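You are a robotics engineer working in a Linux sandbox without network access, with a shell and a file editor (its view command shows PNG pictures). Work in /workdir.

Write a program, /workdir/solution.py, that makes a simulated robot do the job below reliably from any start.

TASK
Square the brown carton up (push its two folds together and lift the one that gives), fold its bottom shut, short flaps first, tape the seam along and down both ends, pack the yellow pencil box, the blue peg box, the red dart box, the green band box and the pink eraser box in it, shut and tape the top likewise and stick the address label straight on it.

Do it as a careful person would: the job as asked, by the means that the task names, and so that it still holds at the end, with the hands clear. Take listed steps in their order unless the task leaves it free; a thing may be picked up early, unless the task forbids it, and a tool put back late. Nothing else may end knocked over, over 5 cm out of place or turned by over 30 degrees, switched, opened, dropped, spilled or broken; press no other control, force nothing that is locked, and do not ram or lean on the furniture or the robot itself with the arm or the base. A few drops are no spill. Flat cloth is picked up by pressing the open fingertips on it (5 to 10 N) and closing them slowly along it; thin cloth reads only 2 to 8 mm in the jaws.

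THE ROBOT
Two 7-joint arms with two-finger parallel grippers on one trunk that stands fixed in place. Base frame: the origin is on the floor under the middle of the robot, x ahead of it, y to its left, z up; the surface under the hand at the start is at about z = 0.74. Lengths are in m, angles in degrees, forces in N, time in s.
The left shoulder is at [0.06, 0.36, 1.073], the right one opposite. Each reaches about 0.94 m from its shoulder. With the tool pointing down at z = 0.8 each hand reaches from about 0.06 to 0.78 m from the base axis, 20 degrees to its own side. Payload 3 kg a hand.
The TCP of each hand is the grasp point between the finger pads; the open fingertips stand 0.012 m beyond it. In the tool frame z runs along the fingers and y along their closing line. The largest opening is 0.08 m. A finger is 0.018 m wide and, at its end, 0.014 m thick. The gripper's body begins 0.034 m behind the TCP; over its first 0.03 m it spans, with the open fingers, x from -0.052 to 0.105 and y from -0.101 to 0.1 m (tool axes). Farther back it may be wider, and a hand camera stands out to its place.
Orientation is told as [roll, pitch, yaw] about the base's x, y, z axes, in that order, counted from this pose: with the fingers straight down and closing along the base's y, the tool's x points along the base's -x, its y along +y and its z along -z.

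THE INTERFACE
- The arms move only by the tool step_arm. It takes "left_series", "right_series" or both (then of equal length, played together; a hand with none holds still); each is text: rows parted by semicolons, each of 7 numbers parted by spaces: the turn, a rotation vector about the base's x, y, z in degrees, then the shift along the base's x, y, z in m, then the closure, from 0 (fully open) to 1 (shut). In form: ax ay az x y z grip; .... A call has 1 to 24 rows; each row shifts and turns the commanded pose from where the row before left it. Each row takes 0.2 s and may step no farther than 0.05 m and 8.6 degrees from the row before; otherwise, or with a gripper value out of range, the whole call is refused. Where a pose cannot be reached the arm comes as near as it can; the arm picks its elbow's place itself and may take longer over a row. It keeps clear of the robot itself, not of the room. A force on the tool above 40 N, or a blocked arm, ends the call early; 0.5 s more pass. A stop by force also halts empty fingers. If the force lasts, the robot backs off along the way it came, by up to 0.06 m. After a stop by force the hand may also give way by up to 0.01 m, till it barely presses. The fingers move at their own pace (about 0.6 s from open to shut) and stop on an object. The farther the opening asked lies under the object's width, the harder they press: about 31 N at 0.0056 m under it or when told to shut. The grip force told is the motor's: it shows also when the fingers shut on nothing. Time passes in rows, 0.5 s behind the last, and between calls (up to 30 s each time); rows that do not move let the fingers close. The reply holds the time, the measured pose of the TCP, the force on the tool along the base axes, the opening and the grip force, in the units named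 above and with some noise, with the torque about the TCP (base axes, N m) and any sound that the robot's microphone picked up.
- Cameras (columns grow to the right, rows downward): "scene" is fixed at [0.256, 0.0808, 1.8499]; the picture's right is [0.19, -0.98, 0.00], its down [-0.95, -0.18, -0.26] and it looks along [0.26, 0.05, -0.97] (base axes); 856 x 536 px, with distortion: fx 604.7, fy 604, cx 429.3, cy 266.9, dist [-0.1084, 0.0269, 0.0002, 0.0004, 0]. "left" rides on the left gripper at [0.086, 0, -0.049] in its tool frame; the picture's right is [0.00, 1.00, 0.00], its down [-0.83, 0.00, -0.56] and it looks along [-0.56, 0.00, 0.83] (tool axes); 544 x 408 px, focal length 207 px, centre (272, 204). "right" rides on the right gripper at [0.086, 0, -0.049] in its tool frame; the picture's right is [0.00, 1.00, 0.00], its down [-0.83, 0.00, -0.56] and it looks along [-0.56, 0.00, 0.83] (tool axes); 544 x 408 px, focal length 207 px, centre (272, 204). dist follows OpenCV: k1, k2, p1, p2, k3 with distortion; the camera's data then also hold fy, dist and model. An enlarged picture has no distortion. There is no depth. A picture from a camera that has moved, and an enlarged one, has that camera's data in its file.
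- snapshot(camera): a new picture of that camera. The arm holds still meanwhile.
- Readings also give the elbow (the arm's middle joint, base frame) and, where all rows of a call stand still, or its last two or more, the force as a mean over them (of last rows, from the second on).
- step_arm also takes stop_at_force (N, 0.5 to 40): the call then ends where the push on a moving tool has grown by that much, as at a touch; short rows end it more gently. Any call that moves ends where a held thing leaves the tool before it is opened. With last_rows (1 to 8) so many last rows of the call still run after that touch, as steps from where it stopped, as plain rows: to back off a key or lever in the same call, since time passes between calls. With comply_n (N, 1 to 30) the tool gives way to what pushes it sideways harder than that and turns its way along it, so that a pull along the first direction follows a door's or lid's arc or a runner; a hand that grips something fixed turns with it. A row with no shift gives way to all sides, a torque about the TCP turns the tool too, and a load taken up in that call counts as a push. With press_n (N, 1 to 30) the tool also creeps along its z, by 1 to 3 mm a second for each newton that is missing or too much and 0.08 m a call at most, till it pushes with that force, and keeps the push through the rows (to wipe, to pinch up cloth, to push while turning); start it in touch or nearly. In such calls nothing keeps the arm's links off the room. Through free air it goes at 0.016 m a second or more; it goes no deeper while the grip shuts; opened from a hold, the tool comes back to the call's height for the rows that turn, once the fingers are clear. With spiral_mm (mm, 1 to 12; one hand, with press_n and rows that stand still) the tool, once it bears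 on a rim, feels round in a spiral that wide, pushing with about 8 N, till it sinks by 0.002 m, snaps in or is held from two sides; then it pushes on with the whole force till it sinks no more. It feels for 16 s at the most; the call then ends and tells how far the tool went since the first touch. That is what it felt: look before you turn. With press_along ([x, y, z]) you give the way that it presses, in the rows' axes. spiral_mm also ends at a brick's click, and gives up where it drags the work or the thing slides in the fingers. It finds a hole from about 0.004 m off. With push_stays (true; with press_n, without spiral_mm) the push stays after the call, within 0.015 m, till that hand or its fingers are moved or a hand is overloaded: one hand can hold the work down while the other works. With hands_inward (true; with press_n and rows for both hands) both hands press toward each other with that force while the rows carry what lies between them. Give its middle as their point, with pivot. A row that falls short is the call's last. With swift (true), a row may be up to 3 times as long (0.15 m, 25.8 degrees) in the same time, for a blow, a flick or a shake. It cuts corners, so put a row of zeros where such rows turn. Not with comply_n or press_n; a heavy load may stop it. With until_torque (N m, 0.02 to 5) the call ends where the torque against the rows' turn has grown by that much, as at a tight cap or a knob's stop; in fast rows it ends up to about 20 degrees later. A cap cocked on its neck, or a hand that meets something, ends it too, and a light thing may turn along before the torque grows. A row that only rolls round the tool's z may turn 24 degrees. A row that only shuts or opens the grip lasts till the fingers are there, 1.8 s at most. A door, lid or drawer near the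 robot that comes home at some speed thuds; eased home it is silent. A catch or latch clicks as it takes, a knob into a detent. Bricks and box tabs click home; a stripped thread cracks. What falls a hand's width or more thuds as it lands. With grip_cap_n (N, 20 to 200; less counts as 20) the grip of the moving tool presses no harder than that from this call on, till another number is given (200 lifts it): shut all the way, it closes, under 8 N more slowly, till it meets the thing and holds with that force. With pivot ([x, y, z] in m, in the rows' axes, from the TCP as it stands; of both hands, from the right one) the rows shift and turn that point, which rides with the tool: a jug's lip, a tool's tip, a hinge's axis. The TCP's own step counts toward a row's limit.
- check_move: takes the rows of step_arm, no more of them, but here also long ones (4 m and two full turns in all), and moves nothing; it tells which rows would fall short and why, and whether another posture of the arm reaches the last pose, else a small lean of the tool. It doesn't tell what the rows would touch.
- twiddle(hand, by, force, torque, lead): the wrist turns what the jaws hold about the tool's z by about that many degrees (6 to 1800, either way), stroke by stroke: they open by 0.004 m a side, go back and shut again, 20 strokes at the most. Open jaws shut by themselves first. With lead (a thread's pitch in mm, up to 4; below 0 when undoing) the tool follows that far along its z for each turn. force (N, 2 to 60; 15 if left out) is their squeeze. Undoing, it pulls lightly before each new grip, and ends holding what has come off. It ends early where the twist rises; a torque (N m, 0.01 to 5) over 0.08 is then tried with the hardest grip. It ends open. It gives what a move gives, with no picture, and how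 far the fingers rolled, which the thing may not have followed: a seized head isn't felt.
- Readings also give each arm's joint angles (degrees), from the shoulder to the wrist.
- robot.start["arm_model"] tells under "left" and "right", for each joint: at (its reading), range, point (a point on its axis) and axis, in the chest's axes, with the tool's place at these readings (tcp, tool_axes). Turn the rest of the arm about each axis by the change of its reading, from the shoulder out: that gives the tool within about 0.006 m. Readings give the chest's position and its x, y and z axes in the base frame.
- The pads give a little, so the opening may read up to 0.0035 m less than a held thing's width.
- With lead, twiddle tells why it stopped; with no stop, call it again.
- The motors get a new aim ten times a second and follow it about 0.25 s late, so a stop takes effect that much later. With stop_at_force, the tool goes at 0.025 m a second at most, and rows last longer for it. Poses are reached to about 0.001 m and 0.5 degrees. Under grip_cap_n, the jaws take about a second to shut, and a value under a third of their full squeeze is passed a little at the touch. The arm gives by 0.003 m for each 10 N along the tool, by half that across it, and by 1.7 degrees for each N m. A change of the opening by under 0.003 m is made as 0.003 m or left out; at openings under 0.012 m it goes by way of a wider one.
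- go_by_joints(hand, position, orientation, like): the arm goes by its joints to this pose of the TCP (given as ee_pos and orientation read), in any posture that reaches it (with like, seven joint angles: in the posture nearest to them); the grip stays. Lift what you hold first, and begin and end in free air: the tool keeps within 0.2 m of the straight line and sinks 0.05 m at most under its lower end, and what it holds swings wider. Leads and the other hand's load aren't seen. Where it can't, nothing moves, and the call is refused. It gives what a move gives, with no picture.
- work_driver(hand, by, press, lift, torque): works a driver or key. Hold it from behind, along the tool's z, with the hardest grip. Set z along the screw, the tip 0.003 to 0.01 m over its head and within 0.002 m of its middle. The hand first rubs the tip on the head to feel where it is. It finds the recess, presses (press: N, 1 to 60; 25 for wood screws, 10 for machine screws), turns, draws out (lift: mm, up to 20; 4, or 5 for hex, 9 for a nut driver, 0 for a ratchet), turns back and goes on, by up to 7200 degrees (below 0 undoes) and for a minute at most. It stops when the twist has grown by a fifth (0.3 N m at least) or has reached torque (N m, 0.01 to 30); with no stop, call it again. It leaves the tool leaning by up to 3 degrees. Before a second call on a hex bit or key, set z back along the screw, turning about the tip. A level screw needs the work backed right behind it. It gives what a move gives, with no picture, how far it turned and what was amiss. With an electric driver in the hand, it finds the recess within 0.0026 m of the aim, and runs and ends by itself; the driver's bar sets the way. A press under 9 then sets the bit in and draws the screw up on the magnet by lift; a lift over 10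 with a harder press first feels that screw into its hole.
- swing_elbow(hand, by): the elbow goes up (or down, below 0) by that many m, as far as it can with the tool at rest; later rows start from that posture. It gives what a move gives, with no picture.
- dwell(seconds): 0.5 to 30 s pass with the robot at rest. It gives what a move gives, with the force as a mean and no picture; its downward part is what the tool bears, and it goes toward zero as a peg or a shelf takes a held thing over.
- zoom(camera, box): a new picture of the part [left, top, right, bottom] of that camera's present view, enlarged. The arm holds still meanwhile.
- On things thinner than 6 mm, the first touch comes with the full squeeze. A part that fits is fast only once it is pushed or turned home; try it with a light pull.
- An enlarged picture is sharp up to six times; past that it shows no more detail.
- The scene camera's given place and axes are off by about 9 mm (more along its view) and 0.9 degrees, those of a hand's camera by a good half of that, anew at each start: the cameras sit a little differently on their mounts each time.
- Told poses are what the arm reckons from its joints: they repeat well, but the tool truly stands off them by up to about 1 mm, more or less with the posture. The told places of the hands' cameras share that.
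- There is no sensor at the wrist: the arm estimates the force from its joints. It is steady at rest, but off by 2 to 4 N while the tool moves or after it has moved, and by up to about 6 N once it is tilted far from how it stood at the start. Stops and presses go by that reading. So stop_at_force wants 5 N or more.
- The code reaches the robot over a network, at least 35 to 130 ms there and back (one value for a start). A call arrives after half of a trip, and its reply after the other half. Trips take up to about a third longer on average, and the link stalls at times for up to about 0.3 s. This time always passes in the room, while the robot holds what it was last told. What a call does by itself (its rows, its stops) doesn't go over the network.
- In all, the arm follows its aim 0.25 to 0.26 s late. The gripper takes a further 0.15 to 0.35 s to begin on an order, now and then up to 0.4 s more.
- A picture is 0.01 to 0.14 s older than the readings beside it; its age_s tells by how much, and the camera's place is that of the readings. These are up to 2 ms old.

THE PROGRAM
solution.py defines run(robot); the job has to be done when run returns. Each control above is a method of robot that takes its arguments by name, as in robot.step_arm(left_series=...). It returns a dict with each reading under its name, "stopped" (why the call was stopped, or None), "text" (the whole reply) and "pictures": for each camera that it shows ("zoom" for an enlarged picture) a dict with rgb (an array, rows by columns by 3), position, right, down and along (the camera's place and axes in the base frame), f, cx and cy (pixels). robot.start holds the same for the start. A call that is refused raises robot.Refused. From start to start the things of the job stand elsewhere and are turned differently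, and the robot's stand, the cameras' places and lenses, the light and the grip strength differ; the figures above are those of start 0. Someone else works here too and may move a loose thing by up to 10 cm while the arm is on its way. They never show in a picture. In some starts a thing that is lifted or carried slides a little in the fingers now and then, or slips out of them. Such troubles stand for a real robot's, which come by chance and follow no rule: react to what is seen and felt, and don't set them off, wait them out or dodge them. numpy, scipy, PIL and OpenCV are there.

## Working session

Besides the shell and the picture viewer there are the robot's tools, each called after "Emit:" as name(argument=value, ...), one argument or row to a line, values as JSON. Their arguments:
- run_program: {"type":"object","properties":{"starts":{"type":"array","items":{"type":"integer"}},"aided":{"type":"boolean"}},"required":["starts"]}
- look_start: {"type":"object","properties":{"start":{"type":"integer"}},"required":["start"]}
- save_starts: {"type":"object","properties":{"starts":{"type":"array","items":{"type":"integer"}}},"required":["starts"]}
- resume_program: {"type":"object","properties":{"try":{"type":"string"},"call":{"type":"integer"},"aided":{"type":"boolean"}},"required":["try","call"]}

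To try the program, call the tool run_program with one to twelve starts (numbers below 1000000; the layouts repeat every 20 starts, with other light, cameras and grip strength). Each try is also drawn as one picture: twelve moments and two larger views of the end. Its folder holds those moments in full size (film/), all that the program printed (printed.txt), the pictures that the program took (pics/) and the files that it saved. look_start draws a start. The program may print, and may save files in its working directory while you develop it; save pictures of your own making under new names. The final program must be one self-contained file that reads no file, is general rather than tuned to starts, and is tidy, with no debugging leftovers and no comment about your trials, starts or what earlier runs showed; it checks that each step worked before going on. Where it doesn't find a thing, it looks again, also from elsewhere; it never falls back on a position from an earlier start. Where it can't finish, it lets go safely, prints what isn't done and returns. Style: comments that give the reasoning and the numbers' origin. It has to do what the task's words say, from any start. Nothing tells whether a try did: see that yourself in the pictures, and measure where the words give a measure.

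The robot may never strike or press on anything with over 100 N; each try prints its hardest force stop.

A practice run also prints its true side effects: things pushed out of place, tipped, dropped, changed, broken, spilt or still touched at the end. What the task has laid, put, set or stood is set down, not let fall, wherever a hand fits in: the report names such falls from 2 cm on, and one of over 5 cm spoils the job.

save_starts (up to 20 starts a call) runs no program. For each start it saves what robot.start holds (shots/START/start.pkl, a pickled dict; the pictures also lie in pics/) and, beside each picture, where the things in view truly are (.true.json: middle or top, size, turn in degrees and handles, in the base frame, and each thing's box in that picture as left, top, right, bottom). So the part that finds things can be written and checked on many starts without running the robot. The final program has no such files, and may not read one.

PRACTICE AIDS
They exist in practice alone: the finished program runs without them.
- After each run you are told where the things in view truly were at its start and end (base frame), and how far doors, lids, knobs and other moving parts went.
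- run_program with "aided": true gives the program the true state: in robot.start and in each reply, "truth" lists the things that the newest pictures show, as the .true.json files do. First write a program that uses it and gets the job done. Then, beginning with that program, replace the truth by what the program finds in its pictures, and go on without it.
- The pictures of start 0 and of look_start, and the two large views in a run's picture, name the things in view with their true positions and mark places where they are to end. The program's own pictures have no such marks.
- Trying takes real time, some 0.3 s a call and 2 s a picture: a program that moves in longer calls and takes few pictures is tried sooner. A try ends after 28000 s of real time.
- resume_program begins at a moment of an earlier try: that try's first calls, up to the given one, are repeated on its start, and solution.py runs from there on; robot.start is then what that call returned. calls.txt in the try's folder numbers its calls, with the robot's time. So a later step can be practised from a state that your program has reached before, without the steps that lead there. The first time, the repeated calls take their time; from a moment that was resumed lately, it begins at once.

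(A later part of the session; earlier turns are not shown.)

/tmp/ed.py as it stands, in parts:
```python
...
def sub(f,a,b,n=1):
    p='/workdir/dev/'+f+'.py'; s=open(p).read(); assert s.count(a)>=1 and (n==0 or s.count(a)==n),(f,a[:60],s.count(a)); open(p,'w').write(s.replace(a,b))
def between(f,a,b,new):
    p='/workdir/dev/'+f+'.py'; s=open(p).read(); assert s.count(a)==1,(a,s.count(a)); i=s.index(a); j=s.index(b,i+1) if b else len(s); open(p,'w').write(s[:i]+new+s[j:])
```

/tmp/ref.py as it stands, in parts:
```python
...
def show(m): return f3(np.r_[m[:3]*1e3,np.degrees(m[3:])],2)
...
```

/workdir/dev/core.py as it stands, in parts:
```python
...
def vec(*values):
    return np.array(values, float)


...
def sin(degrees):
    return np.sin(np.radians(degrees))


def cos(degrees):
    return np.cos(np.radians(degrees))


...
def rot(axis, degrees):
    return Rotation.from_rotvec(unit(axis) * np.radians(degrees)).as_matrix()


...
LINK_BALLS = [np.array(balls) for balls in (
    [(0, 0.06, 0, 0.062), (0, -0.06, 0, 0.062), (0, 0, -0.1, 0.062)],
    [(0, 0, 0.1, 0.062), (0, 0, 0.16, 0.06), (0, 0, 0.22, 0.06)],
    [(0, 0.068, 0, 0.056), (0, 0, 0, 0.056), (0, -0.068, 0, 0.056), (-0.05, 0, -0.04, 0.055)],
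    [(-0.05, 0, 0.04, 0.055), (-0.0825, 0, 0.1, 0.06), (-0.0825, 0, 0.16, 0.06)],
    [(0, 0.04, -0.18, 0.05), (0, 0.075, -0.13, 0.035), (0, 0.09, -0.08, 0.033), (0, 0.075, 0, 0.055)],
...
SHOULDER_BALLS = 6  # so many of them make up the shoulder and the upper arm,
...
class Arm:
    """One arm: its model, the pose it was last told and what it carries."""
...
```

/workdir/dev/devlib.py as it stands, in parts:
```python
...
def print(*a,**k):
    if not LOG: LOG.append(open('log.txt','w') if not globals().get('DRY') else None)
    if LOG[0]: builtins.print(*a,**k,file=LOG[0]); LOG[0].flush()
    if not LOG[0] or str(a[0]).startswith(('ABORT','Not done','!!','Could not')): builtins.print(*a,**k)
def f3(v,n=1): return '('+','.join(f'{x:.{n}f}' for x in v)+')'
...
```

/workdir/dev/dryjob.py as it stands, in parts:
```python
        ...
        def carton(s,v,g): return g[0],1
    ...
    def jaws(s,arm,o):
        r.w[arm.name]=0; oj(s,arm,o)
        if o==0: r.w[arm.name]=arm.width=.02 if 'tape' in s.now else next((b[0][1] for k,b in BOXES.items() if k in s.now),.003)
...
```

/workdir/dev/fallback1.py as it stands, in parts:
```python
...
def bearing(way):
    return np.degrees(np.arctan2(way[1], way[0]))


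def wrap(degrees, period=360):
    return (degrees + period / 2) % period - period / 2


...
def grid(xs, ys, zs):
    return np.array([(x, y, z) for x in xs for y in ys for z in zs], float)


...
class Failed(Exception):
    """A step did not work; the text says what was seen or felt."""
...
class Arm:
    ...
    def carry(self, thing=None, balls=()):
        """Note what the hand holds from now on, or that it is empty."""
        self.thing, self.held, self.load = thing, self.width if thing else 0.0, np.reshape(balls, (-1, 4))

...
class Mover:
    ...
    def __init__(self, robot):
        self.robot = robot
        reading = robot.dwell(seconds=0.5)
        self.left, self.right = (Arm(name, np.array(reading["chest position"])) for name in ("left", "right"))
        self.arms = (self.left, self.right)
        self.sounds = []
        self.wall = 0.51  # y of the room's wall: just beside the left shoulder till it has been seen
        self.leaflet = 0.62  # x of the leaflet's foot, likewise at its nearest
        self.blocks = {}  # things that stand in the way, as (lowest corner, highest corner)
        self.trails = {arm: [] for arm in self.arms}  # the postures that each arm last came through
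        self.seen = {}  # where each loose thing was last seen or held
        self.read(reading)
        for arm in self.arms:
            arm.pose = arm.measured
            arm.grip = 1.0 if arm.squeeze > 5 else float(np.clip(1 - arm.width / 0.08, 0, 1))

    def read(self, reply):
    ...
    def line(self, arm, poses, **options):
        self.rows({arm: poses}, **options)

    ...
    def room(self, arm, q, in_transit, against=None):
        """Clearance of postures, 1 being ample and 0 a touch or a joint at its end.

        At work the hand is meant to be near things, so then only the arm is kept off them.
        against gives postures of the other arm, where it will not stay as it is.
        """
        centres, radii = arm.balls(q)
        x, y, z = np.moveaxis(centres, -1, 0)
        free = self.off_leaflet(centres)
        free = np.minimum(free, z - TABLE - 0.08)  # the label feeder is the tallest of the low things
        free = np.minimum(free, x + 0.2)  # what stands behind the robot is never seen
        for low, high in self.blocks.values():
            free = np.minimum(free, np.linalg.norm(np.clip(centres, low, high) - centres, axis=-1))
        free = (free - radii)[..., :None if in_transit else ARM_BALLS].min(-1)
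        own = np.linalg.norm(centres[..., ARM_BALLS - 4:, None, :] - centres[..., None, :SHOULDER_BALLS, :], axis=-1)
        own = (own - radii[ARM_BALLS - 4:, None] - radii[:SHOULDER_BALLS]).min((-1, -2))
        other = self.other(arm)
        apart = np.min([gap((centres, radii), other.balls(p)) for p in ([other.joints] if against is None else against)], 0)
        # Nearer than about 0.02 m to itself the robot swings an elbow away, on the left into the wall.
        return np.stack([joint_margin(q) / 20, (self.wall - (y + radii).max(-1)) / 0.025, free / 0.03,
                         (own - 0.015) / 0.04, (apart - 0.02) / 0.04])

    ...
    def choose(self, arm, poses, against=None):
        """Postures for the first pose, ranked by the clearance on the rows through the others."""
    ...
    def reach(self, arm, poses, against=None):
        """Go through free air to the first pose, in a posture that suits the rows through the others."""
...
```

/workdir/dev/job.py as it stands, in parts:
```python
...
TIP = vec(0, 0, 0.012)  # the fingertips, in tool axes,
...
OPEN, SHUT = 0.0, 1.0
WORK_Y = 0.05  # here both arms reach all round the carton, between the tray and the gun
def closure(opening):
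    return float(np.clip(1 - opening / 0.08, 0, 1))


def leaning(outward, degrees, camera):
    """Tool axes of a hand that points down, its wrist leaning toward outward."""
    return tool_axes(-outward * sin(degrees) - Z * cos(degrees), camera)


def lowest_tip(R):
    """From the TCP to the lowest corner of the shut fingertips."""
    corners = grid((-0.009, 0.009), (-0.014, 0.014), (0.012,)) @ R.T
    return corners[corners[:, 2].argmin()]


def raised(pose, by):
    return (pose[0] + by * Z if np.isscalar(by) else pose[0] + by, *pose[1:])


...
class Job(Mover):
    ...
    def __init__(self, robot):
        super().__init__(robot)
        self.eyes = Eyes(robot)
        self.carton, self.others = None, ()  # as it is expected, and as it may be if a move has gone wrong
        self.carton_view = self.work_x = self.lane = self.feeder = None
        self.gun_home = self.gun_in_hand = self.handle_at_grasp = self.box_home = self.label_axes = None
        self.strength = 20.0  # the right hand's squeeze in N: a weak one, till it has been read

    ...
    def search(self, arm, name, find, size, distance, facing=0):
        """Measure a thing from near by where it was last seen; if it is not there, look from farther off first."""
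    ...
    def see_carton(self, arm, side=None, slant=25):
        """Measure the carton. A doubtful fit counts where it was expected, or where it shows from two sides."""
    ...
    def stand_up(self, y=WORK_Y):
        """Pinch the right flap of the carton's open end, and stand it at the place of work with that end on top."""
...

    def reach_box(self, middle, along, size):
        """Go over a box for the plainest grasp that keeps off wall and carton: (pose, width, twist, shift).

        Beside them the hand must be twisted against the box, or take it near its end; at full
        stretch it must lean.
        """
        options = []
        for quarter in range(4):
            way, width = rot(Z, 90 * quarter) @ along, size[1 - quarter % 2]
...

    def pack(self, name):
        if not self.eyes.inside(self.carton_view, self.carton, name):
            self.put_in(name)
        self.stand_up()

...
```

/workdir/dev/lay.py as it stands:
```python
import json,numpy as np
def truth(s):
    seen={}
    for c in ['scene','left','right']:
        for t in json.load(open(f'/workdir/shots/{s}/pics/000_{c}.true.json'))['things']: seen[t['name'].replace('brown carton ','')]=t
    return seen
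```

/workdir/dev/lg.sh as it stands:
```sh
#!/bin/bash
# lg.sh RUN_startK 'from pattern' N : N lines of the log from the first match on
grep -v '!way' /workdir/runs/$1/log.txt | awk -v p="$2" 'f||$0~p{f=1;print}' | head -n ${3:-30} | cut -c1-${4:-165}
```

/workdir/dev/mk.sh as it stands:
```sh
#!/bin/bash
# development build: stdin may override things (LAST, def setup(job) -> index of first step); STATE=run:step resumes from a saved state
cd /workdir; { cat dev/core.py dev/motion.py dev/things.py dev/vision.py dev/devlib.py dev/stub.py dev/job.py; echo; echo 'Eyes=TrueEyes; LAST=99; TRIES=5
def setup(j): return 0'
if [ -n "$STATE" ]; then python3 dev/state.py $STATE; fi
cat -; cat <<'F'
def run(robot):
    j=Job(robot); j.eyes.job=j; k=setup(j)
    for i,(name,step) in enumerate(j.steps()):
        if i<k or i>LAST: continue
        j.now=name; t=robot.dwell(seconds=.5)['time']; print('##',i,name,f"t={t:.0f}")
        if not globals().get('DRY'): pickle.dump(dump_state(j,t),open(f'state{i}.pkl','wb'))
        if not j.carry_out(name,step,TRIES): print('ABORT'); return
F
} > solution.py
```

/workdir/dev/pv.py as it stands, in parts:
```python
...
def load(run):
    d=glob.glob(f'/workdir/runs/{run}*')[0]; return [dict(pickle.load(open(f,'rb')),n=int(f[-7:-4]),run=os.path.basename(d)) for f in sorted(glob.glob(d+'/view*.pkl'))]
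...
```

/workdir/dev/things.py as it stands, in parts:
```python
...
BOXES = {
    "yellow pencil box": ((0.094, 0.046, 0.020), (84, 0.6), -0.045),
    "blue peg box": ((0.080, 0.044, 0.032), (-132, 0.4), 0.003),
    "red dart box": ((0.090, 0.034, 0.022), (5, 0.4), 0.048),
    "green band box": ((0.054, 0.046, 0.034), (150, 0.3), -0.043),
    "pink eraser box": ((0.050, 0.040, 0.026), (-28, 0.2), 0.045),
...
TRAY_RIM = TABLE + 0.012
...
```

Emit:
run_program(
  starts=[112,113,114,115],
  aided=true,
)

```text
start 112: the program ran to its end; ended at 840 s after 480 calls; force stops 1, the hardest at 40 N; side effects: none; picture: runs/105_start112/film.png
truly, at the start (base frame, m): brown carton middle [0.521, 0.04, 0.742], turned -64.0 degrees; yellow pencil box middle [0.53, 0.258, 0.754], turned 135.0 degrees; brown carton inside top [0.485, 0.023, 0.813], turned -64.0 degrees; blue peg box middle [0.592, 0.316, 0.76], turned 135.0 degrees; red dart box middle [0.649, 0.379, 0.755], turned 135.0 degrees; green band box middle [0.477, 0.359, 0.761], turned 135.0 degrees; pink eraser box middle [0.547, 0.43, 0.757], turned 135.0 degrees; address label middle [0.492, -0.468, 0.815], turned -101.0 degrees; brown carton back bottom flap middle [0.51, -0.121, 0.751], turned to 0.0 degrees (shut 90.0, open 0.0); brown carton back wall middle [0.583, -0.085, 0.751], turned to 178.0 degrees (shut 90.0, open 0.0); brown carton front bottom flap middle [0.448, 0.004, 0.742], turned to 0.0 degrees (shut 90.0, open 0.0); brown carton left bottom flap middle [0.438, 0.033, 0.748], turned to 0.0 degrees (shut 90.0, open 0.0); brown carton left wall middle [0.507, 0.067, 0.748], turned to 2.0 degrees (shut 90.0, open 0.0); brown carton back top flap middle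 [0.655, -0.049, 0.751], turned to 0.0 degrees (shut 90.0, open 0.0); grey stock tray middle [0.556, 0.351, 0.746], turned 135.0 degrees; brown carton front top flap middle [0.593, 0.076, 0.742], turned to 0.0 degrees (shut 90.0, open 0.0)
truly, at the end (base frame, m): brown carton middle [0.517, 0.12, 0.787], turned -4.0 degrees; yellow pencil box middle [0.557, 0.044, 0.757], turned 85.0 degrees; brown carton inside top [0.512, 0.048, 0.748], turned -4.0 degrees; blue peg box middle [0.51, 0.048, 0.76], turned 85.0 degrees; red dart box middle [0.464, 0.051, 0.758], turned 86.0 degrees; green band box middle [0.556, 0.045, 0.784], turned 86.0 degrees; pink eraser box middle [0.468, 0.053, 0.782], turned 85.0 degrees; address label middle [0.514, 0.024, 0.836], turned -94.0 degrees; label feeder middle [0.518, -0.473, 0.777], turned -101.0 degrees; brown carton front top flap middle [0.514, 0.084, 0.833], turned to 90.0 degrees (shut 90.0, open 0.0); red tape gun middle [0.508, -0.282, 0.769], turned -7.0 degrees; grey stock tray middle [0.556, 0.353, 0.746], turned 135.0 degrees; brown carton left top flap middle [0.446, 0.053, 0.829], turned to 89.7 degrees (shut 90.0, open 0.0); brown carton right top flap middle [0.578, 0.043, 0.829], turned to 89.7 degrees (shut 90.0, open 0.0); brown carton left wall middle [0.41, 0.055, 0.787], turned to 89.6 degrees (shut 90.0, open 0.0); brown carton back top flap middle [0.51, 0.012, 0.833], turned to 89.9 degrees (shut 90.0, open 0.0)
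truly, parts that move: brown carton back bottom flap turns from 90 (shut) to 0 (open) degrees: 0 at the start, -1.5 to 90.1 on the way, 90 at the end; brown carton back wall turns from 90 (shut) to 0 (open) degrees: 178 at the start, 45 to 178 on the way, 90.4 at the end; brown carton front bottom flap turns from 90 (shut) to 0 (open) degrees: 0 at the start, -1.2 to 90.1 on the way, 90 at the end; brown carton left bottom flap turns from 90 (shut) to 0 (open) degrees: 0 at the start, 0 to 110 on the way, 89.7 at the end; brown carton left wall turns from 90 (shut) to 0 (open) degrees: 2 at the start, 2 to 135 on the way, 89.6 at the end; brown carton back top flap turns from 90 (shut) to 0 (open) degrees: 0 at the start, 0 to 90.1 on the way, 89.9 at the end; brown carton front top flap turns from 90 (shut) to 0 (open) degrees: 0 at the start, -0.4 to 90.1 on the way, 90 at the end; brown carton left top flap turns from 90 (shut) to 0 (open) degrees: 0 at the start, 0 to 108.5 on the way, 89.7 at the end
!! diamond the arm was stopped: stopped in row 22 (right hand): the force on the tool passed its limit at 40 N (the readings are from after the stop); the commanded pose is now the measured one

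start 113: the program ran to its end; ended at 808 s after 443 calls; force stops 0; side effects: none; picture: runs/105_start113/film.png
truly, at the start (base frame, m): yellow pencil box middle [0.638, 0.316, 0.754], turned -155.0 degrees; brown carton inside top [0.49, 0.055, 0.813], turned -107.0 degrees; blue peg box middle [0.605, 0.394, 0.76], turned -155.0 degrees; red dart box middle [0.565, 0.469, 0.755], turned -155.0 degrees; green band box middle [0.525, 0.301, 0.761], turned -155.0 degrees; pink eraser box middle [0.482, 0.391, 0.757], turned -155.0 degrees; address label middle [0.537, -0.5, 0.815], turned -92.0 degrees; brown carton back top flap middle [0.566, -0.114, 0.751], turned to 0.0 degrees (shut 90.0, open 0.0); brown carton back wall middle [0.488, -0.091, 0.751], turned to 178.0 degrees (shut 90.0, open 0.0); red tape gun middle [0.564, -0.296, 0.769], turned -8.0 degrees; brown carton back bottom flap middle [0.41, -0.067, 0.751], turned to 0.0 degrees (shut 90.0, open 0.0); brown carton front top flap middle [0.606, 0.02, 0.742], turned to 0.0 degrees (shut 90.0, open 0.0); brown carton left top flap middle [0.611, 0.05, 0.748], turned to 0.0 degrees (shut 90.0, open 0.0); brown carton left wall middle [0.537, 0.072, 0.748], turned to 2.0 degrees (shut 90.0, open 0.0); brown carton front bottom flap middle [0.45, 0.067, 0.742], turned to 0.0 degrees (shut 90.0, open 0.0); brown carton left bottom flap middle [0.463, 0.094, 0.748], turned to 0.0 degrees (shut 90.0, open 0.0)
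truly, at the end (base frame, m): brown carton middle [0.511, 0.12, 0.787], turned -3.0 degrees; yellow pencil box middle [0.552, 0.044, 0.757], turned 87.0 degrees; brown carton inside top [0.507, 0.048, 0.748], turned -3.0 degrees; blue peg box middle [0.505, 0.046, 0.76], turned 87.0 degrees; red dart box middle [0.459, 0.045, 0.758], turned 85.0 degrees; green band box middle [0.551, 0.045, 0.784], turned 87.0 degrees; pink eraser box middle [0.463, 0.049, 0.782], turned 87.0 degrees; address label middle [0.509, 0.025, 0.835], turned -93.0 degrees; label feeder middle [0.563, -0.501, 0.777], turned -92.0 degrees; brown carton front top flap middle [0.509, 0.084, 0.833], turned to 90.1 degrees (shut 90.0, open 0.0); grey stock tray middle [0.559, 0.372, 0.746], turned -155.0 degrees; red tape gun middle [0.566, -0.297, 0.769], turned -9.0 degrees; brown carton left top flap middle [0.441, 0.052, 0.829], turned to 89.8 degrees (shut 90.0, open 0.0); brown carton right top flap middle [0.573, 0.044, 0.829], turned to 89.8 degrees (shut 90.0, open 0.0); brown carton left wall middle [0.406, 0.054, 0.787], turned to 89.8 degrees (shut 90.0, open 0.0); brown carton back top flap middle [0.505, 0.012, 0.833], turned to 90.1 degrees (shut 90.0, open 0.0)
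truly, parts that move: brown carton back top flap turns from 90 (shut) to 0 (open) degrees: 0 at the start, -0.3 to 90.2 on the way, 90.1 at the end; brown carton back wall turns from 90 (shut) to 0 (open) degrees: 178 at the start, 45 to 178 on the way, 90.2 at the end; brown carton back bottom flap turns from 90 (shut) to 0 (open) degrees: 0 at the start, -1.4 to 90.1 on the way, 90 at the end; brown carton front top flap turns from 90 (shut) to 0 (open) degrees: 0 at the start, -0.3 to 90.2 on the way, 90.1 at the end; brown carton left top flap turns from 90 (shut) to 0 (open) degrees: 0 at the start, 0 to 108.3 on the way, 89.8 at the end; brown carton left wall turns from 90 (shut) to 0 (open) degrees: 2 at the start, 2 to 135 on the way, 89.8 at the end; brown carton front bottom flap turns from 90 (shut) to 0 (open) degrees: 0 at the start, -1.4 to 90.1 on the way, 90 at the end; brown carton left bottom flap turns from 90 (shut) to 0 (open) degrees: 0 at the start, 0 to 108.7 on the way, 89.7 at the end

start 114: the program ran to its end; ended at 785 s after 445 calls; force stops 0; side effects: none; picture: runs/105_start114/film.png
truly, at the start (base frame, m): brown carton middle [0.559, 0.035, 0.742], turned -107.0 degrees; yellow pencil box middle [0.45, 0.35, 0.754], turned 51.0 degrees; brown carton inside top [0.521, 0.047, 0.813], turned -107.0 degrees; blue peg box middle [0.515, 0.295, 0.76], turned 51.0 degrees; red dart box middle [0.583, 0.244, 0.755], turned 51.0 degrees; green band box middle [0.545, 0.414, 0.761], turned 51.0 degrees; pink eraser box middle [0.624, 0.351, 0.757], turned 51.0 degrees; address label middle [0.528, -0.517, 0.815], turned -97.0 degrees; grey stock tray middle [0.546, 0.334, 0.746], turned 51.0 degrees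; brown carton back bottom flap middle [0.439, -0.074, 0.751], turned to 0.0 degrees (shut 90.0, open 0.0); brown carton back wall middle [0.517, -0.099, 0.751], turned to 178.0 degrees (shut 90.0, open 0.0); brown carton back top flap middle [0.595, -0.123, 0.751], turned to 0.0 degrees (shut 90.0, open 0.0); brown carton front bottom flap middle [0.481, 0.059, 0.742], turned to 0.0 degrees (shut 90.0, open 0.0); brown carton left bottom flap middle [0.494, 0.087, 0.748], turned to 0.0 degrees (shut 90.0, open 0.0); brown carton left wall middle [0.568, 0.064, 0.748], turned to 2.0 degrees (shut 90.0, open 0.0); brown carton front top flap middle [0.636, 0.011, 0.742], turned to 0.0 degrees (shut 90.0, open 0.0)
truly, at the end (base frame, m): brown carton middle [0.533, 0.123, 0.787], turned -4.0 degrees; yellow pencil box middle [0.572, 0.048, 0.757], turned 86.0 degrees; brown carton inside top [0.528, 0.051, 0.748], turned -4.0 degrees; blue peg box middle [0.524, 0.052, 0.759], turned 87.0 degrees; red dart box middle [0.478, 0.054, 0.758], turned 87.0 degrees; green band box middle [0.571, 0.048, 0.784], turned 86.0 degrees; pink eraser box middle [0.479, 0.055, 0.782], turned 85.0 degrees; address label middle [0.532, 0.025, 0.835], turned -94.0 degrees; label feeder middle [0.554, -0.52, 0.777], turned -97.0 degrees; brown carton front top flap middle [0.53, 0.087, 0.833], turned to 90.1 degrees (shut 90.0, open 0.0); grey stock tray middle [0.546, 0.334, 0.746], turned 51.0 degrees; red tape gun middle [0.556, -0.32, 0.769], turned 8.0 degrees; brown carton left top flap middle [0.462, 0.055, 0.829], turned to 89.8 degrees (shut 90.0, open 0.0); brown carton left wall middle [0.426, 0.058, 0.787], turned to 89.8 degrees (shut 90.0, open 0.0); brown carton right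 top flap middle [0.594, 0.046, 0.829], turned to 89.8 degrees (shut 90.0, open 0.0); brown carton back top flap middle [0.526, 0.015, 0.833], turned to 90.1 degrees (shut 90.0, open 0.0)
truly, parts that move: brown carton back bottom flap turns from 90 (shut) to 0 (open) degrees: 0 at the start, -1.5 to 90.1 on the way, 90 at the end; brown carton back wall turns from 90 (shut) to 0 (open) degrees: 178 at the start, 45 to 178 on the way, 90.2 at the end; brown carton back top flap turns from 90 (shut) to 0 (open) degrees: 0 at the start, -0.9 to 90.2 on the way, 90.1 at the end; brown carton front bottom flap turns from 90 (shut) to 0 (open) degrees: 0 at the start, -1.2 to 90.1 on the way, 90 at the end; brown carton left bottom flap turns from 90 (shut) to 0 (open) degrees: 0 at the start, 0 to 109.3 on the way, 89.7 at the end; brown carton left wall turns from 90 (shut) to 0 (open) degrees: 2 at the start, 2 to 135 on the way, 89.8 at the end; brown carton front top flap turns from 90 (shut) to 0 (open) degrees: 0 at the start, -0.4 to 90.2 on the way, 90.1 at the end; brown carton left top flap turns from 90 (shut) to 0 (open) degrees: 0 at the start, 0 to 108.5 on the way, 89.8 at the end

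start 115: the program ran to its end; ended at 507 s after 282 calls; force stops 5, the hardest at 50 N; side effects: none; picture: runs/105_start115/film.png
truly, at the start (base frame, m): brown carton middle [0.46, 0.11, 0.742], turned -77.0 degrees; yellow pencil box middle [0.495, 0.463, 0.754], turned 25.0 degrees; brown carton inside top [0.422, 0.101, 0.813], turned -77.0 degrees; blue peg box middle [0.528, 0.385, 0.76], turned 25.0 degrees; red dart box middle [0.567, 0.309, 0.755], turned 25.0 degrees; green band box middle [0.609, 0.477, 0.761], turned 25.0 degrees; pink eraser box middle [0.651, 0.386, 0.757], turned 25.0 degrees; address label middle [0.496, -0.434, 0.815], turned -89.0 degrees; brown carton back wall middle [0.492, -0.027, 0.751], turned to 178.0 degrees (shut 90.0, open 0.0); brown carton back top flap middle [0.571, -0.008, 0.751], turned to 0.0 degrees (shut 90.0, open 0.0); brown carton back bottom flap middle [0.413, -0.045, 0.751], turned to 0.0 degrees (shut 90.0, open 0.0); brown carton left wall middle [0.453, 0.139, 0.748], turned to 2.0 degrees (shut 90.0, open 0.0); brown carton front top flap middle [0.539, 0.128, 0.742], turned to 0.0 degrees (shut 90.0, open 0.0); brown carton front bottom flap middle [0.381, 0.091, 0.742], turned to 0.0 degrees (shut 90.0, open 0.0); brown carton left top flap middle [0.529, 0.156, 0.748], turned to 0.0 degrees (shut 90.0, open 0.0); brown carton left bottom flap middle [0.378, 0.121, 0.748], turned to 0.0 degrees (shut 90.0, open 0.0)
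truly, at the end (base frame, m): brown carton middle [0.477, 0.121, 0.787], turned -3.0 degrees; yellow pencil box middle [0.533, 0.443, 0.754], turned 21.0 degrees; brown carton inside top [0.474, 0.049, 0.748], turned -3.0 degrees; blue peg box middle [0.534, 0.376, 0.76], turned 23.0 degrees; red dart box middle [0.57, 0.309, 0.755], turned 25.0 degrees; green band box middle [0.613, 0.477, 0.761], turned 25.0 degrees; pink eraser box middle [0.655, 0.386, 0.757], turned 25.0 degrees; address label middle [0.496, -0.434, 0.815], turned -89.0 degrees; brown carton front top flap middle [0.477, 0.121, 0.869], turned to 0.3 degrees (shut 90.0, open 0.0); label feeder middle [0.522, -0.433, 0.777], turned -89.0 degrees; brown carton left top flap middle [0.372, 0.054, 0.865], turned to 0.2 degrees (shut 90.0, open 0.0); brown carton right top flap middle [0.575, 0.044, 0.865], turned to 0.4 degrees (shut 90.0, open 0.0); grey stock tray middle [0.577, 0.405, 0.746], turned 25.0 degrees; red tape gun middle [0.517, -0.241, 0.769], turned -3.0 degrees; brown carton back top flap middle [0.471, -0.023, 0.869], turned to -0.1 degrees (shut 90.0, open 0.0); brown carton left wall middle [0.372, 0.054, 0.788], turned to 89.7 degrees (shut 90.0, open 0.0)
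truly, parts that move: brown carton back wall turns from 90 (shut) to 0 (open) degrees: 178 at the start, 45 to 178 on the way, 90.3 at the end; brown carton back top flap turns from 90 (shut) to 0 (open) degrees: 0 at the start, -0.1 to 1 on the way, -0.1 at the end; brown carton back bottom flap turns from 90 (shut) to 0 (open) degrees: 0 at the start, -1.5 to 90.1 on the way, 89.8 at the end; brown carton left wall turns from 90 (shut) to 0 (open) degrees: 2 at the start, 2 to 135 on the way, 89.7 at the end; brown carton front top flap turns from 90 (shut) to 0 (open) degrees: 0 at the start, -0.3 to 2.3 on the way, 0.3 at the end; brown carton front bottom flap turns from 90 (shut) to 0 (open) degrees: 0 at the start, -1.2 to 90.1 on the way, 90 at the end; brown carton left top flap turns from 90 (shut) to 0 (open) degrees: 0 at the start, 0 to 0.2 on the way, 0.2 at the end; brown carton left bottom flap turns from 90 (shut) to 0 (open) degrees: 0 at the start, 0 to 108.5 on the way, 89.7 at the end
Could not pack the yellow pencil box: the arm was stopped: stopped in row 4 (left hand): the force on the tool passed its limit at 40 N (the readings are from after the stop); the commanded pose is now the measured one
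Could not pack the yellow pencil box: the arm was stopped: stopped in row 4 (left hand): the force on the tool passed its limit at 50 N (the readings are from after the stop); the commanded pose is now the measured one
Could not pack the yellow pencil box: the arm was stopped: stopped in row 4 (left hand): the force on the tool passed its limit at 50 N (the readings are from after the stop); the commanded pose is now the measured one
Could not pack the yellow pencil box: the arm was stopped: stopped in row 4 (left hand): the force on the tool passed its limit at 49 N (the readings are from after the stop); the commanded pose is now the measured one
Could not pack the yellow pencil box: the arm was stopped: stopped in row 4 (left hand): the force on the tool passed its limit at 40 N (the readings are from after the stop); the commanded pose is now the measured one
ABORT
```

```bash
cd /workdir; dev/lg.sh 105_start115 '## 7' 30 200; python3 - <<'E'
import pickle,glob
for f in sorted(glob.glob('runs/105_start115/view03[0-3].pkl')):
    d=pickle.load(open(f,'rb')); print(f,d['step'],d['caller'],d.get('kind'))
E
grep -n 'stopped' runs/105_start115/calls.txt | head -3 | cut -c1-300; cat dev/last.py; cat dev/pv.py
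```

```text
## 7 pack the yellow pencil box t=399
    yellow29 (0.494,0.463,0.753) -155 err (-0.6,0.0,-1.0) -0.0
   0.0 0.0 (0.00,0.00,-1.00)
    yellow30 (0.528,0.443,0.753) 22 err (-0.9,0.2,-1.0) 0.8
   0.0 0.0 (0.00,0.00,-1.00)
    yellow31 (0.528,0.443,0.753) 22 err (-0.7,0.2,-1.0) 0.6
Could not pack the yellow pencil box: the arm was stopped: stopped in row 4 (left hand): the force on the tool passed its limit at 40 N (the readings are from after the stop); the commanded pose is no
[] |L (528,443,788) e(0.0,0.0,0.0) F(-1.8,-0.3,-0.1) w71.7 |R (450,-420,1080) e(-0.1,-0.1,0.0) F(-0.7,1.3,-0.5) w55.8
   q (-10,22,-0,141,1,18,11) (-6,-27,-3,145,-1,62,19)
    {} [[0.477, 0.121, 0.787], -3.0, 90]
   standing (0.473,0.050) d(0,1) yaw -1.9 skew 0.6 (1,0,-0,2) q0.72 err (-1.1,1.1) 0.9 0.6 
    yellow33 (0.528,0.443,0.753) 21 err (-1.3,-0.0,-1.0) 0.1
   0.0 0.0 (0.00,0.00,-1.00)
    yellow34 (0.528,0.443,0.753) 21 err (-0.6,0.4,-1.0) 0.4
Could not pack the yellow pencil box: the arm was stopped: stopped in row 4 (left hand): the force on the tool passed its limit at 50 N (the readings are from after the stop); the commanded pose is no
[] |L (530,443,786) e(0.0,0.0,0.0) F(-0.6,-0.2,1.3) w71.7 |R (450,-421,1080) e(0.2,-1.0,-0.3) F(0.3,0.7,-0.4) w72.0
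   q (-15,22,4,141,4,16,6) (-6,-27,-3,145,-1,62,19)
    {} [[0.477, 0.121, 0.787], -3.0, 90]
   standing (0.473,0.049) d(0,-1) yaw -2.7 skew -0.1 (1,1,1,2) q0.74 err (-1.0,-0.0) 0.1 -0.1 
    yellow36 (0.529,0.443,0.753) 21 err (-0.7,0.1,-1.0) 0.2
   0.0 0.0 (0.00,0.00,-1.00)
    yellow37 (0.530,0.443,0.753) 21 err (0.0,0.2,-1.0) 0.4
Could not pack the yellow pencil box: the arm was stopped: stopped in row 4 (left hand): the force on the tool passed its limit at 50 N (the readings are from after the stop); the commanded pose is no
[] |L (532,443,786) e(0.0,0.0,0.0) F(1.4,-1.2,3.4) w71.7 |R (449,-420,1080) e(-0.7,0.3,-0.1) F(-0.3,0.3,-0.7) w79.8
   q (-13,22,3,140,2,17,8) (-6,-27,-3,145,-1,62,19)
    {} [[0.477, 0.121, 0.787], -3.0, 90]
   standing (0.473,0.049) d(0,-0) yaw -3.2 skew -0.7 (1,1,1,2) q0.72 err (-1.0,-0.5) -0.4 -0.7 
    yellow39 (0.531,0.443,0.753) 21 err (-1.4,0.3,-1.0) 0.1
   0.0 0.0 (0.00,0.00,-1.00)
    yellow40 (0.531,0.443,0.753) 21 err (-0.5,0.3,-1.0) 0.1
runs/105_start115/view030.pkl pack the yellow pencil box put_in yellow pencil box
runs/105_start115/view031.pkl pack the yellow pencil box put_in yellow pencil box
runs/105_start115/view032.pkl pack the yellow pencil box see_carton carton
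runs/105_start115/view033.pkl pack the yellow pencil box views_round yellow pencil box
import sys; sys.path.insert(0,'/workdir/dev'); from pv import *
V=load(sys.argv[1]); k=int(sys.argv[2]) if len(sys.argv)>2 else 1
sheet([v['pic']['rgb'] for v in V[-k:]],k,480)
# montage of saved views: pv.py RUN COLS WIDTH sel...   (sel: numbers, a:b, or text in step/kind)
import sys,glob,pickle,cv2,numpy as np,os
def load(run):
    d=glob.glob(f'/workdir/runs/{run}*')[0]; return [dict(pickle.load(open(f,'rb')),n=int(f[-7:-4]),run=os.path.basename(d)) for f in sorted(glob.glob(d+'/view*.pkl'))]
def sheet(ims,cols,W,out='/workdir/pics/m.png'):
    ims=[cv2.resize(i,(W,int(i.shape[0]*W/i.shape[1])),interpolation=cv2.INTER_AREA if W<i.shape[1] else cv2.INTER_CUBIC) for i in ims]; H=max(i.shape[0] for i in ims)
    M=np.zeros((H*-(-len(ims)//cols),W*cols,3),np.uint8)
    for k,i in enumerate(ims): M[k//cols*H:k//cols*H+i.shape[0],k%cols*W:k%cols*W+W]=i
    cv2.imwrite(out,M[...,::-1])
def tag(im,t): im=np.ascontiguousarray(im).copy(); cv2.putText(im,t,(4,18),0,.6,(0,0,0),3); cv2.putText(im,t,(4,18),0,.6,(255,255,0),1); return im
if __name__=='__main__':
    V=load(sys.argv[1]); o=[]
    for s in sys.argv[4:] or [':']:
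        if ':' in s: a,b=s.split(':'); o+=V[int(a) if a else None:int(b) if b else None]
        elif s.isdigit(): o+=[v for v in V if v['n']==int(s)]
        else: o+=[v for v in V if s in v['step'] or s in v.get('kind','')]
    sheet([tag(v['pic']['rgb'],f"{v['n']} {v['arm'][0]} {v.get('kind','')}") for v in o],int(sys.argv[2]),int(sys.argv[3]))
```

```bash
cd /workdir; python3 dev/pv.py 105_start115 2 480 29 31; grep -n 'def \|^class ' dev/vision.py; sed -n '/    def box/,/    def inside/p' dev/vision.py
```

```text
16:class Camera:
19:    def __init__(self):
24:def sample(image, pixels):
32:def heading_2d(degrees):
36:def placed(points, x, y, yaw, z=0, pitch=0, roll=0):
40:def blurred(image, pixels):
44:class View:
47:    def __init__(self, arm, picture, camera):
56:    def eye(self, mount=None):
61:    def pixels(self, points, mount=None):
66:    def rays(self, pixels, mount=None):
70:    def on_level(self, pixels, z):
75:    def cast(self, points, slabs):
88:    def shows(self, points, slabs=np.zeros((0, 4, 3))):
94:    def features(self):
100:    def raw_hues(self):
105:    def hues(self):
110:    def tint(self):
115:    def tinted(self, hue, least, spread=16):
118:    def patches(self, mask, z, least, most):
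129:    def fit(self, hulls, shapes, start):
136:        def misses(x):
145:    def tones(self):
152:    def edges(self):
171:    def wide_edges(self):
176:class Pair:
179:    def __init__(self, a, b):
186:    def misses(self, mounts):
194:class Outline:
197:    def __init__(self, view, slabs, spacing=0.008):
220:    def points(self, slabs):
223:    def support(self, shifts=np.zeros((1, 3)), wide=False):
229:    def snap(self, reach):
243:    def misses(self, slabs, mount=None):
247:def robust_line(x, y, tolerance):
256:class Eyes:
259:    def __init__(self, robot):
263:    def look(self, arm, point=None, size=None):
275:    def calibrate(self, views):
288:    def place(self, view, guess, far, turns, skews=(0,)):
300:    def settle(self, views, carton, reaches, pairs=()):
310:        def model(off):
315:        def misses(off):
328:    def carton(self, view, guesses):
330:        def score(carton):
333:        def refined(carton):
353:    def bounds(self, views):
364:        def solid(mask):
376:    def gun(self, view):
398:    def box(self, view, name):
420:    def share(self, view, spots, tint):
424:    def inside(self, view, carton, name):
429:    def gapes(self, view, carton):
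436:    def label(self, view):
450:    def label_slant(self, view, carton):
458:    def taped(self, view, spots, across):
464:    def handle(self, view):
    def box(self, view, name):
        """A box's middle, the way of its length and its size as it lies, on any of its faces."""
        (a, b, c), (hue, least), _ = BOXES[name]
        warmer = hue + 0.13 * wrap(np.angle(WOOD_TINT, deg=True) - hue)  # its shaded sides are lit by the table
        pure, fits = view.tinted(hue, least), []
        for mask in (pure, view.tinted(warmer, least, 29)):
            for hull, middle in view.patches(mask, TABLE + 0.02, 0.6 * b * c, 3 * a * b)[:3]:
                if pure[cv2.fillConvexPoly(np.zeros(pure.shape, np.uint8), hull.astype(np.int32), 1) > 0].mean() < 0.06:
                    continue  # the wider range of hues also takes in other things
                pixel = np.linalg.norm(middle - view.eye()[0]) / view.f
                # After a slip it may lie on its side or on another box, but a poor fit is the likelier reason.
                for size, base, doubt in (((a, b, c), 0.003, 0), ((a, c, b), 0.002, 0.0003), ((b, c, a), 0.002, 0.0008),
                                          ((a, b, c), 0.03, 0.0005)):
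                    z = TABLE + base + size[2] / 2
                    corners = grid((-0.5, 0.5), (-0.5, 0.5), (-0.5, 0.5)) * size + Z * z
                    for yaw in (0, 60, 120):
                        x, miss = view.fit([hull], [corners], vec(*middle[:2], yaw))
                        if miss + doubt < 0.0025 + pixel:
                            fits.append((miss + doubt, (vec(x[0], x[1], z), heading(x[2]), size)))
        self.miss = min([f[0] for f in fits] + [1])  # DEV
        return min(fits, key=lambda fit: fit[0])[1] if fits else None

    def share(self, view, spots, tint):
        """The share of the spots that show a colour."""
        return sample(view.tinted(*tint).astype(np.float32), view.pixels(spots)).mean()

    def inside(self, view, carton, name):
```

View /workdir/pics/m.png

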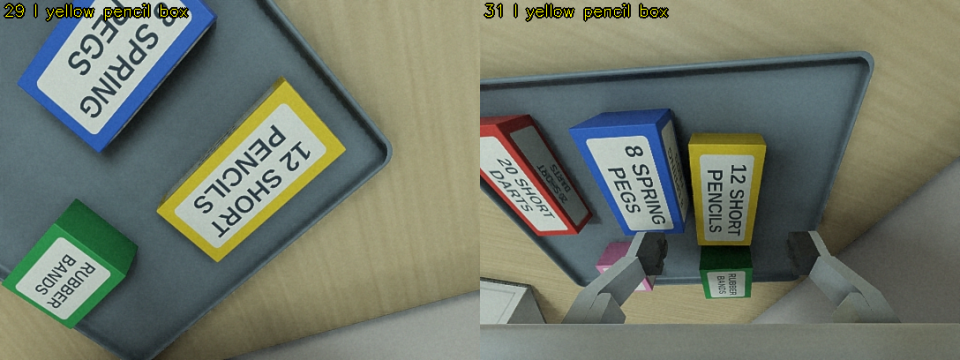

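```bash
cd /workdir; cat dev/ed.py; cat > /tmp/e.py <<'E'
exec(open('/workdir/dev/ed.py').read())
sub('job','''        self.strength = 20.0 ''','''        self.stock = {}  # the boxes that lie round the one to be taken, as last measured
        self.strength = 20.0 ''')
between('job','    def reach_box(self','    def pack(self','''    def in_the_way(self, pose, opening):
        """Another box on which a finger would land, or None. Over its lowest 0.02 m a finger is up to 0.016 m thick."""
        across = opening / 2 + vec(0, 0.008, 0.016)
        fingers = pose[0] + grid((-0.009, 0, 0.009), np.r_[across, -across], (TIP[2],)) @ pose[1].T
        for middle, along, size in self.stock.values():
            if (np.abs((fingers - middle) @ np.c_[along, np.cross(Z, along), Z]) < np.array(size) / 2 + 0.003).all(1).any():
                return middle, along, size

    def reach_box(self, middle, along, size):
        """Go over a box for the plainest grasp that keeps off wall and carton: (pose, opening, width, shift).

        Beside them the hand must be twisted against the box, or take it near its end; at full
        stretch it must lean.
        """
        options = []
        for quarter in range(4):
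            way, width = rot(Z, 90 * quarter) @ along, size[1 - quarter % 2]
            for twist, shift, lean in grid((0, 12, -12, 24, -24, 36, -36), (0, 0.02, -0.02), (0, 20)):
                span = width / cos(twist) + 0.018 * abs(sin(twist) / cos(twist))
                if span < 0.068 and abs(shift) < size[0] / 3.5:
                    camera, opening = rot(Z, twist) @ way, min(span + 0.018, 0.08)
                    R = leaning(-camera if camera[0] > 0 else camera, lean, camera)
                    # The fingertips stay over the tray's rim, or they would drag the tray as they shut.
                    z = max(middle[2] + size[2] / 2 - 0.006, TRAY_RIM + 0.0015 - lowest_tip(R)[2])
                    pose = (vec(*middle[:2], z) + way * shift, R)
                    cost = abs(twist) / 30 + abs(shift) * 15 + lean / 40 + 0.3 * (quarter % 2) + 0.1 * camera @ (X - Y)
                    options.append((cost + bool(self.in_the_way(pose, opening)), pose, opening, width, shift))
        for _, pose, *rest in sorted(options, key=lambda option: option[0]):
            hand, radii = pose[0] + LINK_BALLS[-1][:, :3] @ pose[1].T, LINK_BALLS[-1][:, 3]
            off_carton = np.linalg.norm(np.clip(hand, *self.blocks["carton"]) - hand, axis=1)
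            way = [raised(pose, 0.08), pose, raised(pose, 0.2)]
            if (np.minimum(self.wall - hand[:, 1], off_carton) - radii).min() > 0.006 and \\
                    self.choose(self.left, way)[1].max(initial=0) > 0.2:
                with suppress(NoWay):
                    self.reach(self.left, way)
                    return pose, *rest
        if middle[1] - self.carton.y < 0.2:  # a box that has slipped may lie close by the carton
            self.see_carton(self.left)
            self.stand_up(WORK_Y - 0.11)
        raise Failed("the box lies where the hand cannot take it")

    def draw_apart(self, box, other):
        """Make room for a finger: press the shut fingertips on a box and slide it away from the other."""
        arm, (middle, _, size) = self.left, box
        R = arm.pose[1]
        top = (middle + Z * size[2] / 2 - lowest_tip(R) * Z, R, SHUT)
        self.line(arm, [raised(top, 0.03)] * 3 + [raised(top, 0.003)], step=0.01)
        # The arm gives by 0.0003 m a newton, and 5 N hold the box better than the tray does.
        for _ in range(6):
            self.shift(arm, -Z * 0.0015)
            if arm.measured[0][2] - arm.pose[0][2] > 0.0015:
                break
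        self.show("pressed", arm)  # DEV
        self.shift(arm, R @ Y * np.sign((middle - other[0]) @ R @ Y) * 0.022, step=0.006)
        self.show("drawn", arm)  # DEV
        self.shift(arm, Z * 0.06)

    def take_box(self, name):
        """Grip a box; tell by how much the grip is off its middle."""
        arm, self.stock = self.left, {}

        def look():
            view = self.eyes.look(arm)
            self.stock.update({other: box for other in list(BOXES)[list(BOXES).index(name) + 1:]
                               if (box := self.eyes.box(view, other))})
            return view

        self.line(arm, (*arm.pose, OPEN))
        box = self.search(arm, name, lambda view: self.eyes.box(view, name), 0.25, 0.22, 70)
        look()
        for attempt in range(7):  # a last look from just above it tells whether it has been moved meanwhile
            pose, opening, width, shift = self.reach_box(*box)
            print("  ", shift, f3(pose[1][:, 2], 2), f"{opening:.3f}")  # DEV
            self.line(arm, (*raised(pose, 0.04), closure(opening)))
            planned, box = box, self.eyes.box(look(), name)
            if box is None:
                raise Failed(f"the {name} has been moved")
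            pose = raised(pose, (box[0] - planned[0]) * vec(1, 1, 0))
            if np.linalg.norm(box[0] - planned[0]) > 0.008 or abs(wrap(bearing(box[1]) - bearing(planned[1]), 180)) > 10:
                self.shift(arm, Z * 0.05)
            elif other := self.in_the_way(pose, opening):
                self.draw_apart(*((box, other) if attempt < 3 else (other, box)))  # the tray's rim may stop the first
            else:
                break
        else:
            raise Failed(f"the fingers find no room at the {name}")
        self.line(arm, pose, step=0.008)
        self.jaws(arm, 0)
        self.show(name, arm)  # DEV
        if arm.width < width - 0.006:
            raise Failed(f"the fingers have missed the {name}")
        arm.carry(name, [(x - shift, 0, 0.01, 0.028) for x in (-0.03, 0, 0.03)])
        self.box_home = pose
        self.shift(arm, Z * 0.2, step=0.03)
        return shift

''')
sub('motion','''        other = self.other(arm)
        apart =''','''        own = np.minimum(own, np.linalg.norm(centres[..., SHOULDER_BALLS + 1, :] - self.chest, axis=-1) - 0.22)  # elbow and trunk
        other = self.other(arm)
        apart =''')
sub('motion','''        self.left, self.right = (Arm(name, np.array(reading["chest position"])) for name in ("left", "right"))
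        self.arms = (self.left, self.right)''','''        self.chest = np.array(reading["chest position"])
        self.arms = self.left, self.right = Arm("left", self.chest), Arm("right", self.chest)''')
E
python3 /tmp/e.py; grep -n 'def between' -A3 dev/ed.py | head -5; cat dev/dryjob.py | head -42 | cut -c1-200; echo 'LAST=8' | STATE=105_start115:7 dev/mk.sh
```

```text
import re
def sub(f,a,b,n=1):
    p='/workdir/dev/'+f+'.py'; s=open(p).read(); assert s.count(a)>=1 and (n==0 or s.count(a)==n),(f,a[:60],s.count(a)); open(p,'w').write(s.replace(a,b))
def between(f,a,b,new):
    p='/workdir/dev/'+f+'.py'; s=open(p).read(); assert s.count(a)==1,(a,s.count(a)); i=s.index(a); j=s.index(b,i+1) if b else len(s); open(p,'w').write(s[:i]+new+s[j:])
4:def between(f,a,b,new):
5-    p='/workdir/dev/'+f+'.py'; s=open(p).read(); assert s.count(a)==1,(a,s.count(a)); i=s.index(a); j=s.index(b,i+1) if b else len(s); open(p,'w').write(s[:i]+new+s[j:])
import sys,time,pickle; sys.path.insert(0,'/workdir/dev'); import fake,numpy as np
from lay import truth
ns={'DRY':1}; exec(open('/workdir/solution.py').read(),ns); globals().update(ns)
Mover.look=lambda *a,**k:None; Mover.show=lambda *a:None; Mover.q=lambda *a:None
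def go(i):
    T=truth(i); st=pickle.load(open(f'/workdir/shots/{i}/start.pkl','rb'))
    if 'brown carton' not in T: T['brown carton']=dict(centre=[.43,.03,.742],yaw=-90)
    lab=T['address label']['centre']; fl=T['brown carton']['centre']
    T.setdefault('red tape gun',dict(centre=[lab[0]-.01,lab[1]+.18,.769],yaw=0))
    T.setdefault('carton leaflet',dict(centre=[fl[0]+.31,0,.87],yaw=-90))
    T.setdefault('grey stock tray',dict(centre=[.46,.36,.746],yaw=4,size=[.225,.27,.012]))
    class E(TrueEyes):
        def __init__(s,r): s.known=T; s.k=0
        def handle(s,v): return vec(0,0,0)
        def look(s,*a): v=lambda:0; v.T=T; return v
        def save(s,*a,**k): pass
        def calibrate(s,views): t=T['brown carton']; e=-heading(t['yaw']); c=np.array(t['centre'])-e*.07; return Carton(c[0],c[1],t['yaw']+90,88,FLAT)
        def bounds(s,views): return (*true_bounds(T),true_tray(T)+Y*.015)
        def gun(s,v): g=true_gun(T); s.k+=1; return (g[0] if s.k==1 else s.job.seen['tape gun']),g[1],Z
        def box(s,v,name): return true_box(T,name)
        def carton(s,v,g): return g[0],1
        def label(s,v,*a): return true_label(T)
        def inside(s,v,c,name): return s.job.seen[name][1]<.15
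        def taped(s,v,sp,*a): return np.ones(len(sp),bool)
        def share(s,*a): return 1
        def gapes(s,*a): return False
        def label_slant(s,*a): return 0
    ns['Eyes']=E
    r=fake.make(ns,st['left_joint angles'],st['right_joint angles'],0,0)
    J=ns['Job']; oj=ns['Mover'].jaws
    def jaws(s,arm,o):
        r.w[arm.name]=0; oj(s,arm,o)
        if o==0: r.w[arm.name]=arm.width=.02 if 'tape' in s.now else next((b[0][1] for k,b in BOXES.items() if k in s.now),.003)
    J.jaws=jaws
    def wait(s,seconds=.5):
        ow(s,seconds); s.sounds+=['rip','snap']
        if 'tape' in s.now and s.gun_home:
            ro=s.right.pose[0]+s.right.pose[1]@s.gun_in_hand[0]-s.carton.top
            s.right.moment=s.carton.n*(ro@s.carton.s>-.12); s.right.force=Z*8*(ro[2]>0)
    ow=ns['Mover'].wait; J.wait=wait
    t=time.time(); ns['run'](r); print('LAYOUT',i,'cpu',round(time.time()-t),'robot',round(r.t),'calls',r.calls)
for i in sys.argv[1:]: go(int(i))resume 105_start115 call 200
```

Emit:
resume_program(
  try="105_start115",
  call=200,
  aided=true,
)

```text
start 115: the program ran to its end; ended at 478 s after 60 calls; force stops 0; side effects: none; picture: runs/106_start115/film.png
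truly, at the start (base frame, m): brown carton middle [0.46, 0.11, 0.742], turned -77.0 degrees; yellow pencil box middle [0.495, 0.463, 0.754], turned 25.0 degrees; brown carton inside top [0.422, 0.101, 0.813], turned -77.0 degrees; blue peg box middle [0.528, 0.385, 0.76], turned 25.0 degrees; red dart box middle [0.567, 0.309, 0.755], turned 25.0 degrees; green band box middle [0.609, 0.477, 0.761], turned 25.0 degrees; pink eraser box middle [0.651, 0.386, 0.757], turned 25.0 degrees; address label middle [0.496, -0.434, 0.815], turned -89.0 degrees; brown carton back wall middle [0.492, -0.027, 0.751], turned to 178.0 degrees (shut 90.0, open 0.0); brown carton back top flap middle [0.571, -0.008, 0.751], turned to 0.0 degrees (shut 90.0, open 0.0); brown carton back bottom flap middle [0.413, -0.045, 0.751], turned to 0.0 degrees (shut 90.0, open 0.0); brown carton left wall middle [0.453, 0.139, 0.748], turned to 2.0 degrees (shut 90.0, open 0.0); brown carton front top flap middle [0.539, 0.128, 0.742], turned to 0.0 degrees (shut 90.0, open 0.0); brown carton front bottom flap middle [0.381, 0.091, 0.742], turned to 0.0 degrees (shut 90.0, open 0.0); brown carton left top flap middle [0.529, 0.156, 0.748], turned to 0.0 degrees (shut 90.0, open 0.0); brown carton left bottom flap middle [0.378, 0.121, 0.748], turned to 0.0 degrees (shut 90.0, open 0.0)
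truly, at the end (base frame, m): brown carton middle [0.477, 0.121, 0.787], turned -3.0 degrees; yellow pencil box middle [0.518, 0.048, 0.757], turned -92.0 degrees; brown carton inside top [0.474, 0.049, 0.748], turned -3.0 degrees; blue peg box middle [0.469, 0.048, 0.76], turned -92.0 degrees; red dart box middle [0.567, 0.309, 0.755], turned 25.0 degrees; green band box middle [0.609, 0.478, 0.761], turned 25.0 degrees; pink eraser box middle [0.651, 0.387, 0.757], turned 25.0 degrees; address label middle [0.496, -0.434, 0.815], turned -89.0 degrees; brown carton front top flap middle [0.477, 0.121, 0.869], turned to 0.3 degrees (shut 90.0, open 0.0); brown carton back top flap middle [0.471, -0.023, 0.869], turned to -0.1 degrees (shut 90.0, open 0.0); brown carton left top flap middle [0.372, 0.054, 0.865], turned to 0.2 degrees (shut 90.0, open 0.0); brown carton right top flap middle [0.575, 0.044, 0.865], turned to 0.4 degrees (shut 90.0, open 0.0); brown carton back wall middle [0.47, -0.023, 0.788], turned to 90.3 degrees (shut 90.0, open 0.0); brown carton left wall middle [0.372, 0.054, 0.788], turned to 89.7 degrees (shut 90.0, open 0.0); brown carton right wall middle [0.576, 0.044, 0.788], turned to 89.7 degrees (shut 90.0, open 0.0); brown carton front bottom flap middle [0.475, 0.085, 0.742], turned to 90.0 degrees (shut 90.0, open 0.0)
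truly, parts that move: brown carton back wall turns from 90 (shut) to 0 (open) degrees: 178 at the start, 45 to 178 on the way, 90.3 at the end; brown carton back top flap turns from 90 (shut) to 0 (open) degrees: 0 at the start, -0.1 to 1.4 on the way, -0.1 at the end; brown carton back bottom flap turns from 90 (shut) to 0 (open) degrees: 0 at the start, -1.5 to 90.1 on the way, 89.8 at the end; brown carton left wall turns from 90 (shut) to 0 (open) degrees: 2 at the start, 2 to 135 on the way, 89.7 at the end; brown carton front top flap turns from 90 (shut) to 0 (open) degrees: 0 at the start, -0.3 to 2.3 on the way, 0.3 at the end; brown carton front bottom flap turns from 90 (shut) to 0 (open) degrees: 0 at the start, -1.2 to 90.1 on the way, 90 at the end; brown carton left top flap turns from 90 (shut) to 0 (open) degrees: 0 at the start, 0 to 0.2 on the way, 0.2 at the end; brown carton left bottom flap turns from 90 (shut) to 0 (open) degrees: 0 at the start, 0 to 108.5 on the way, 89.7 at the end
```

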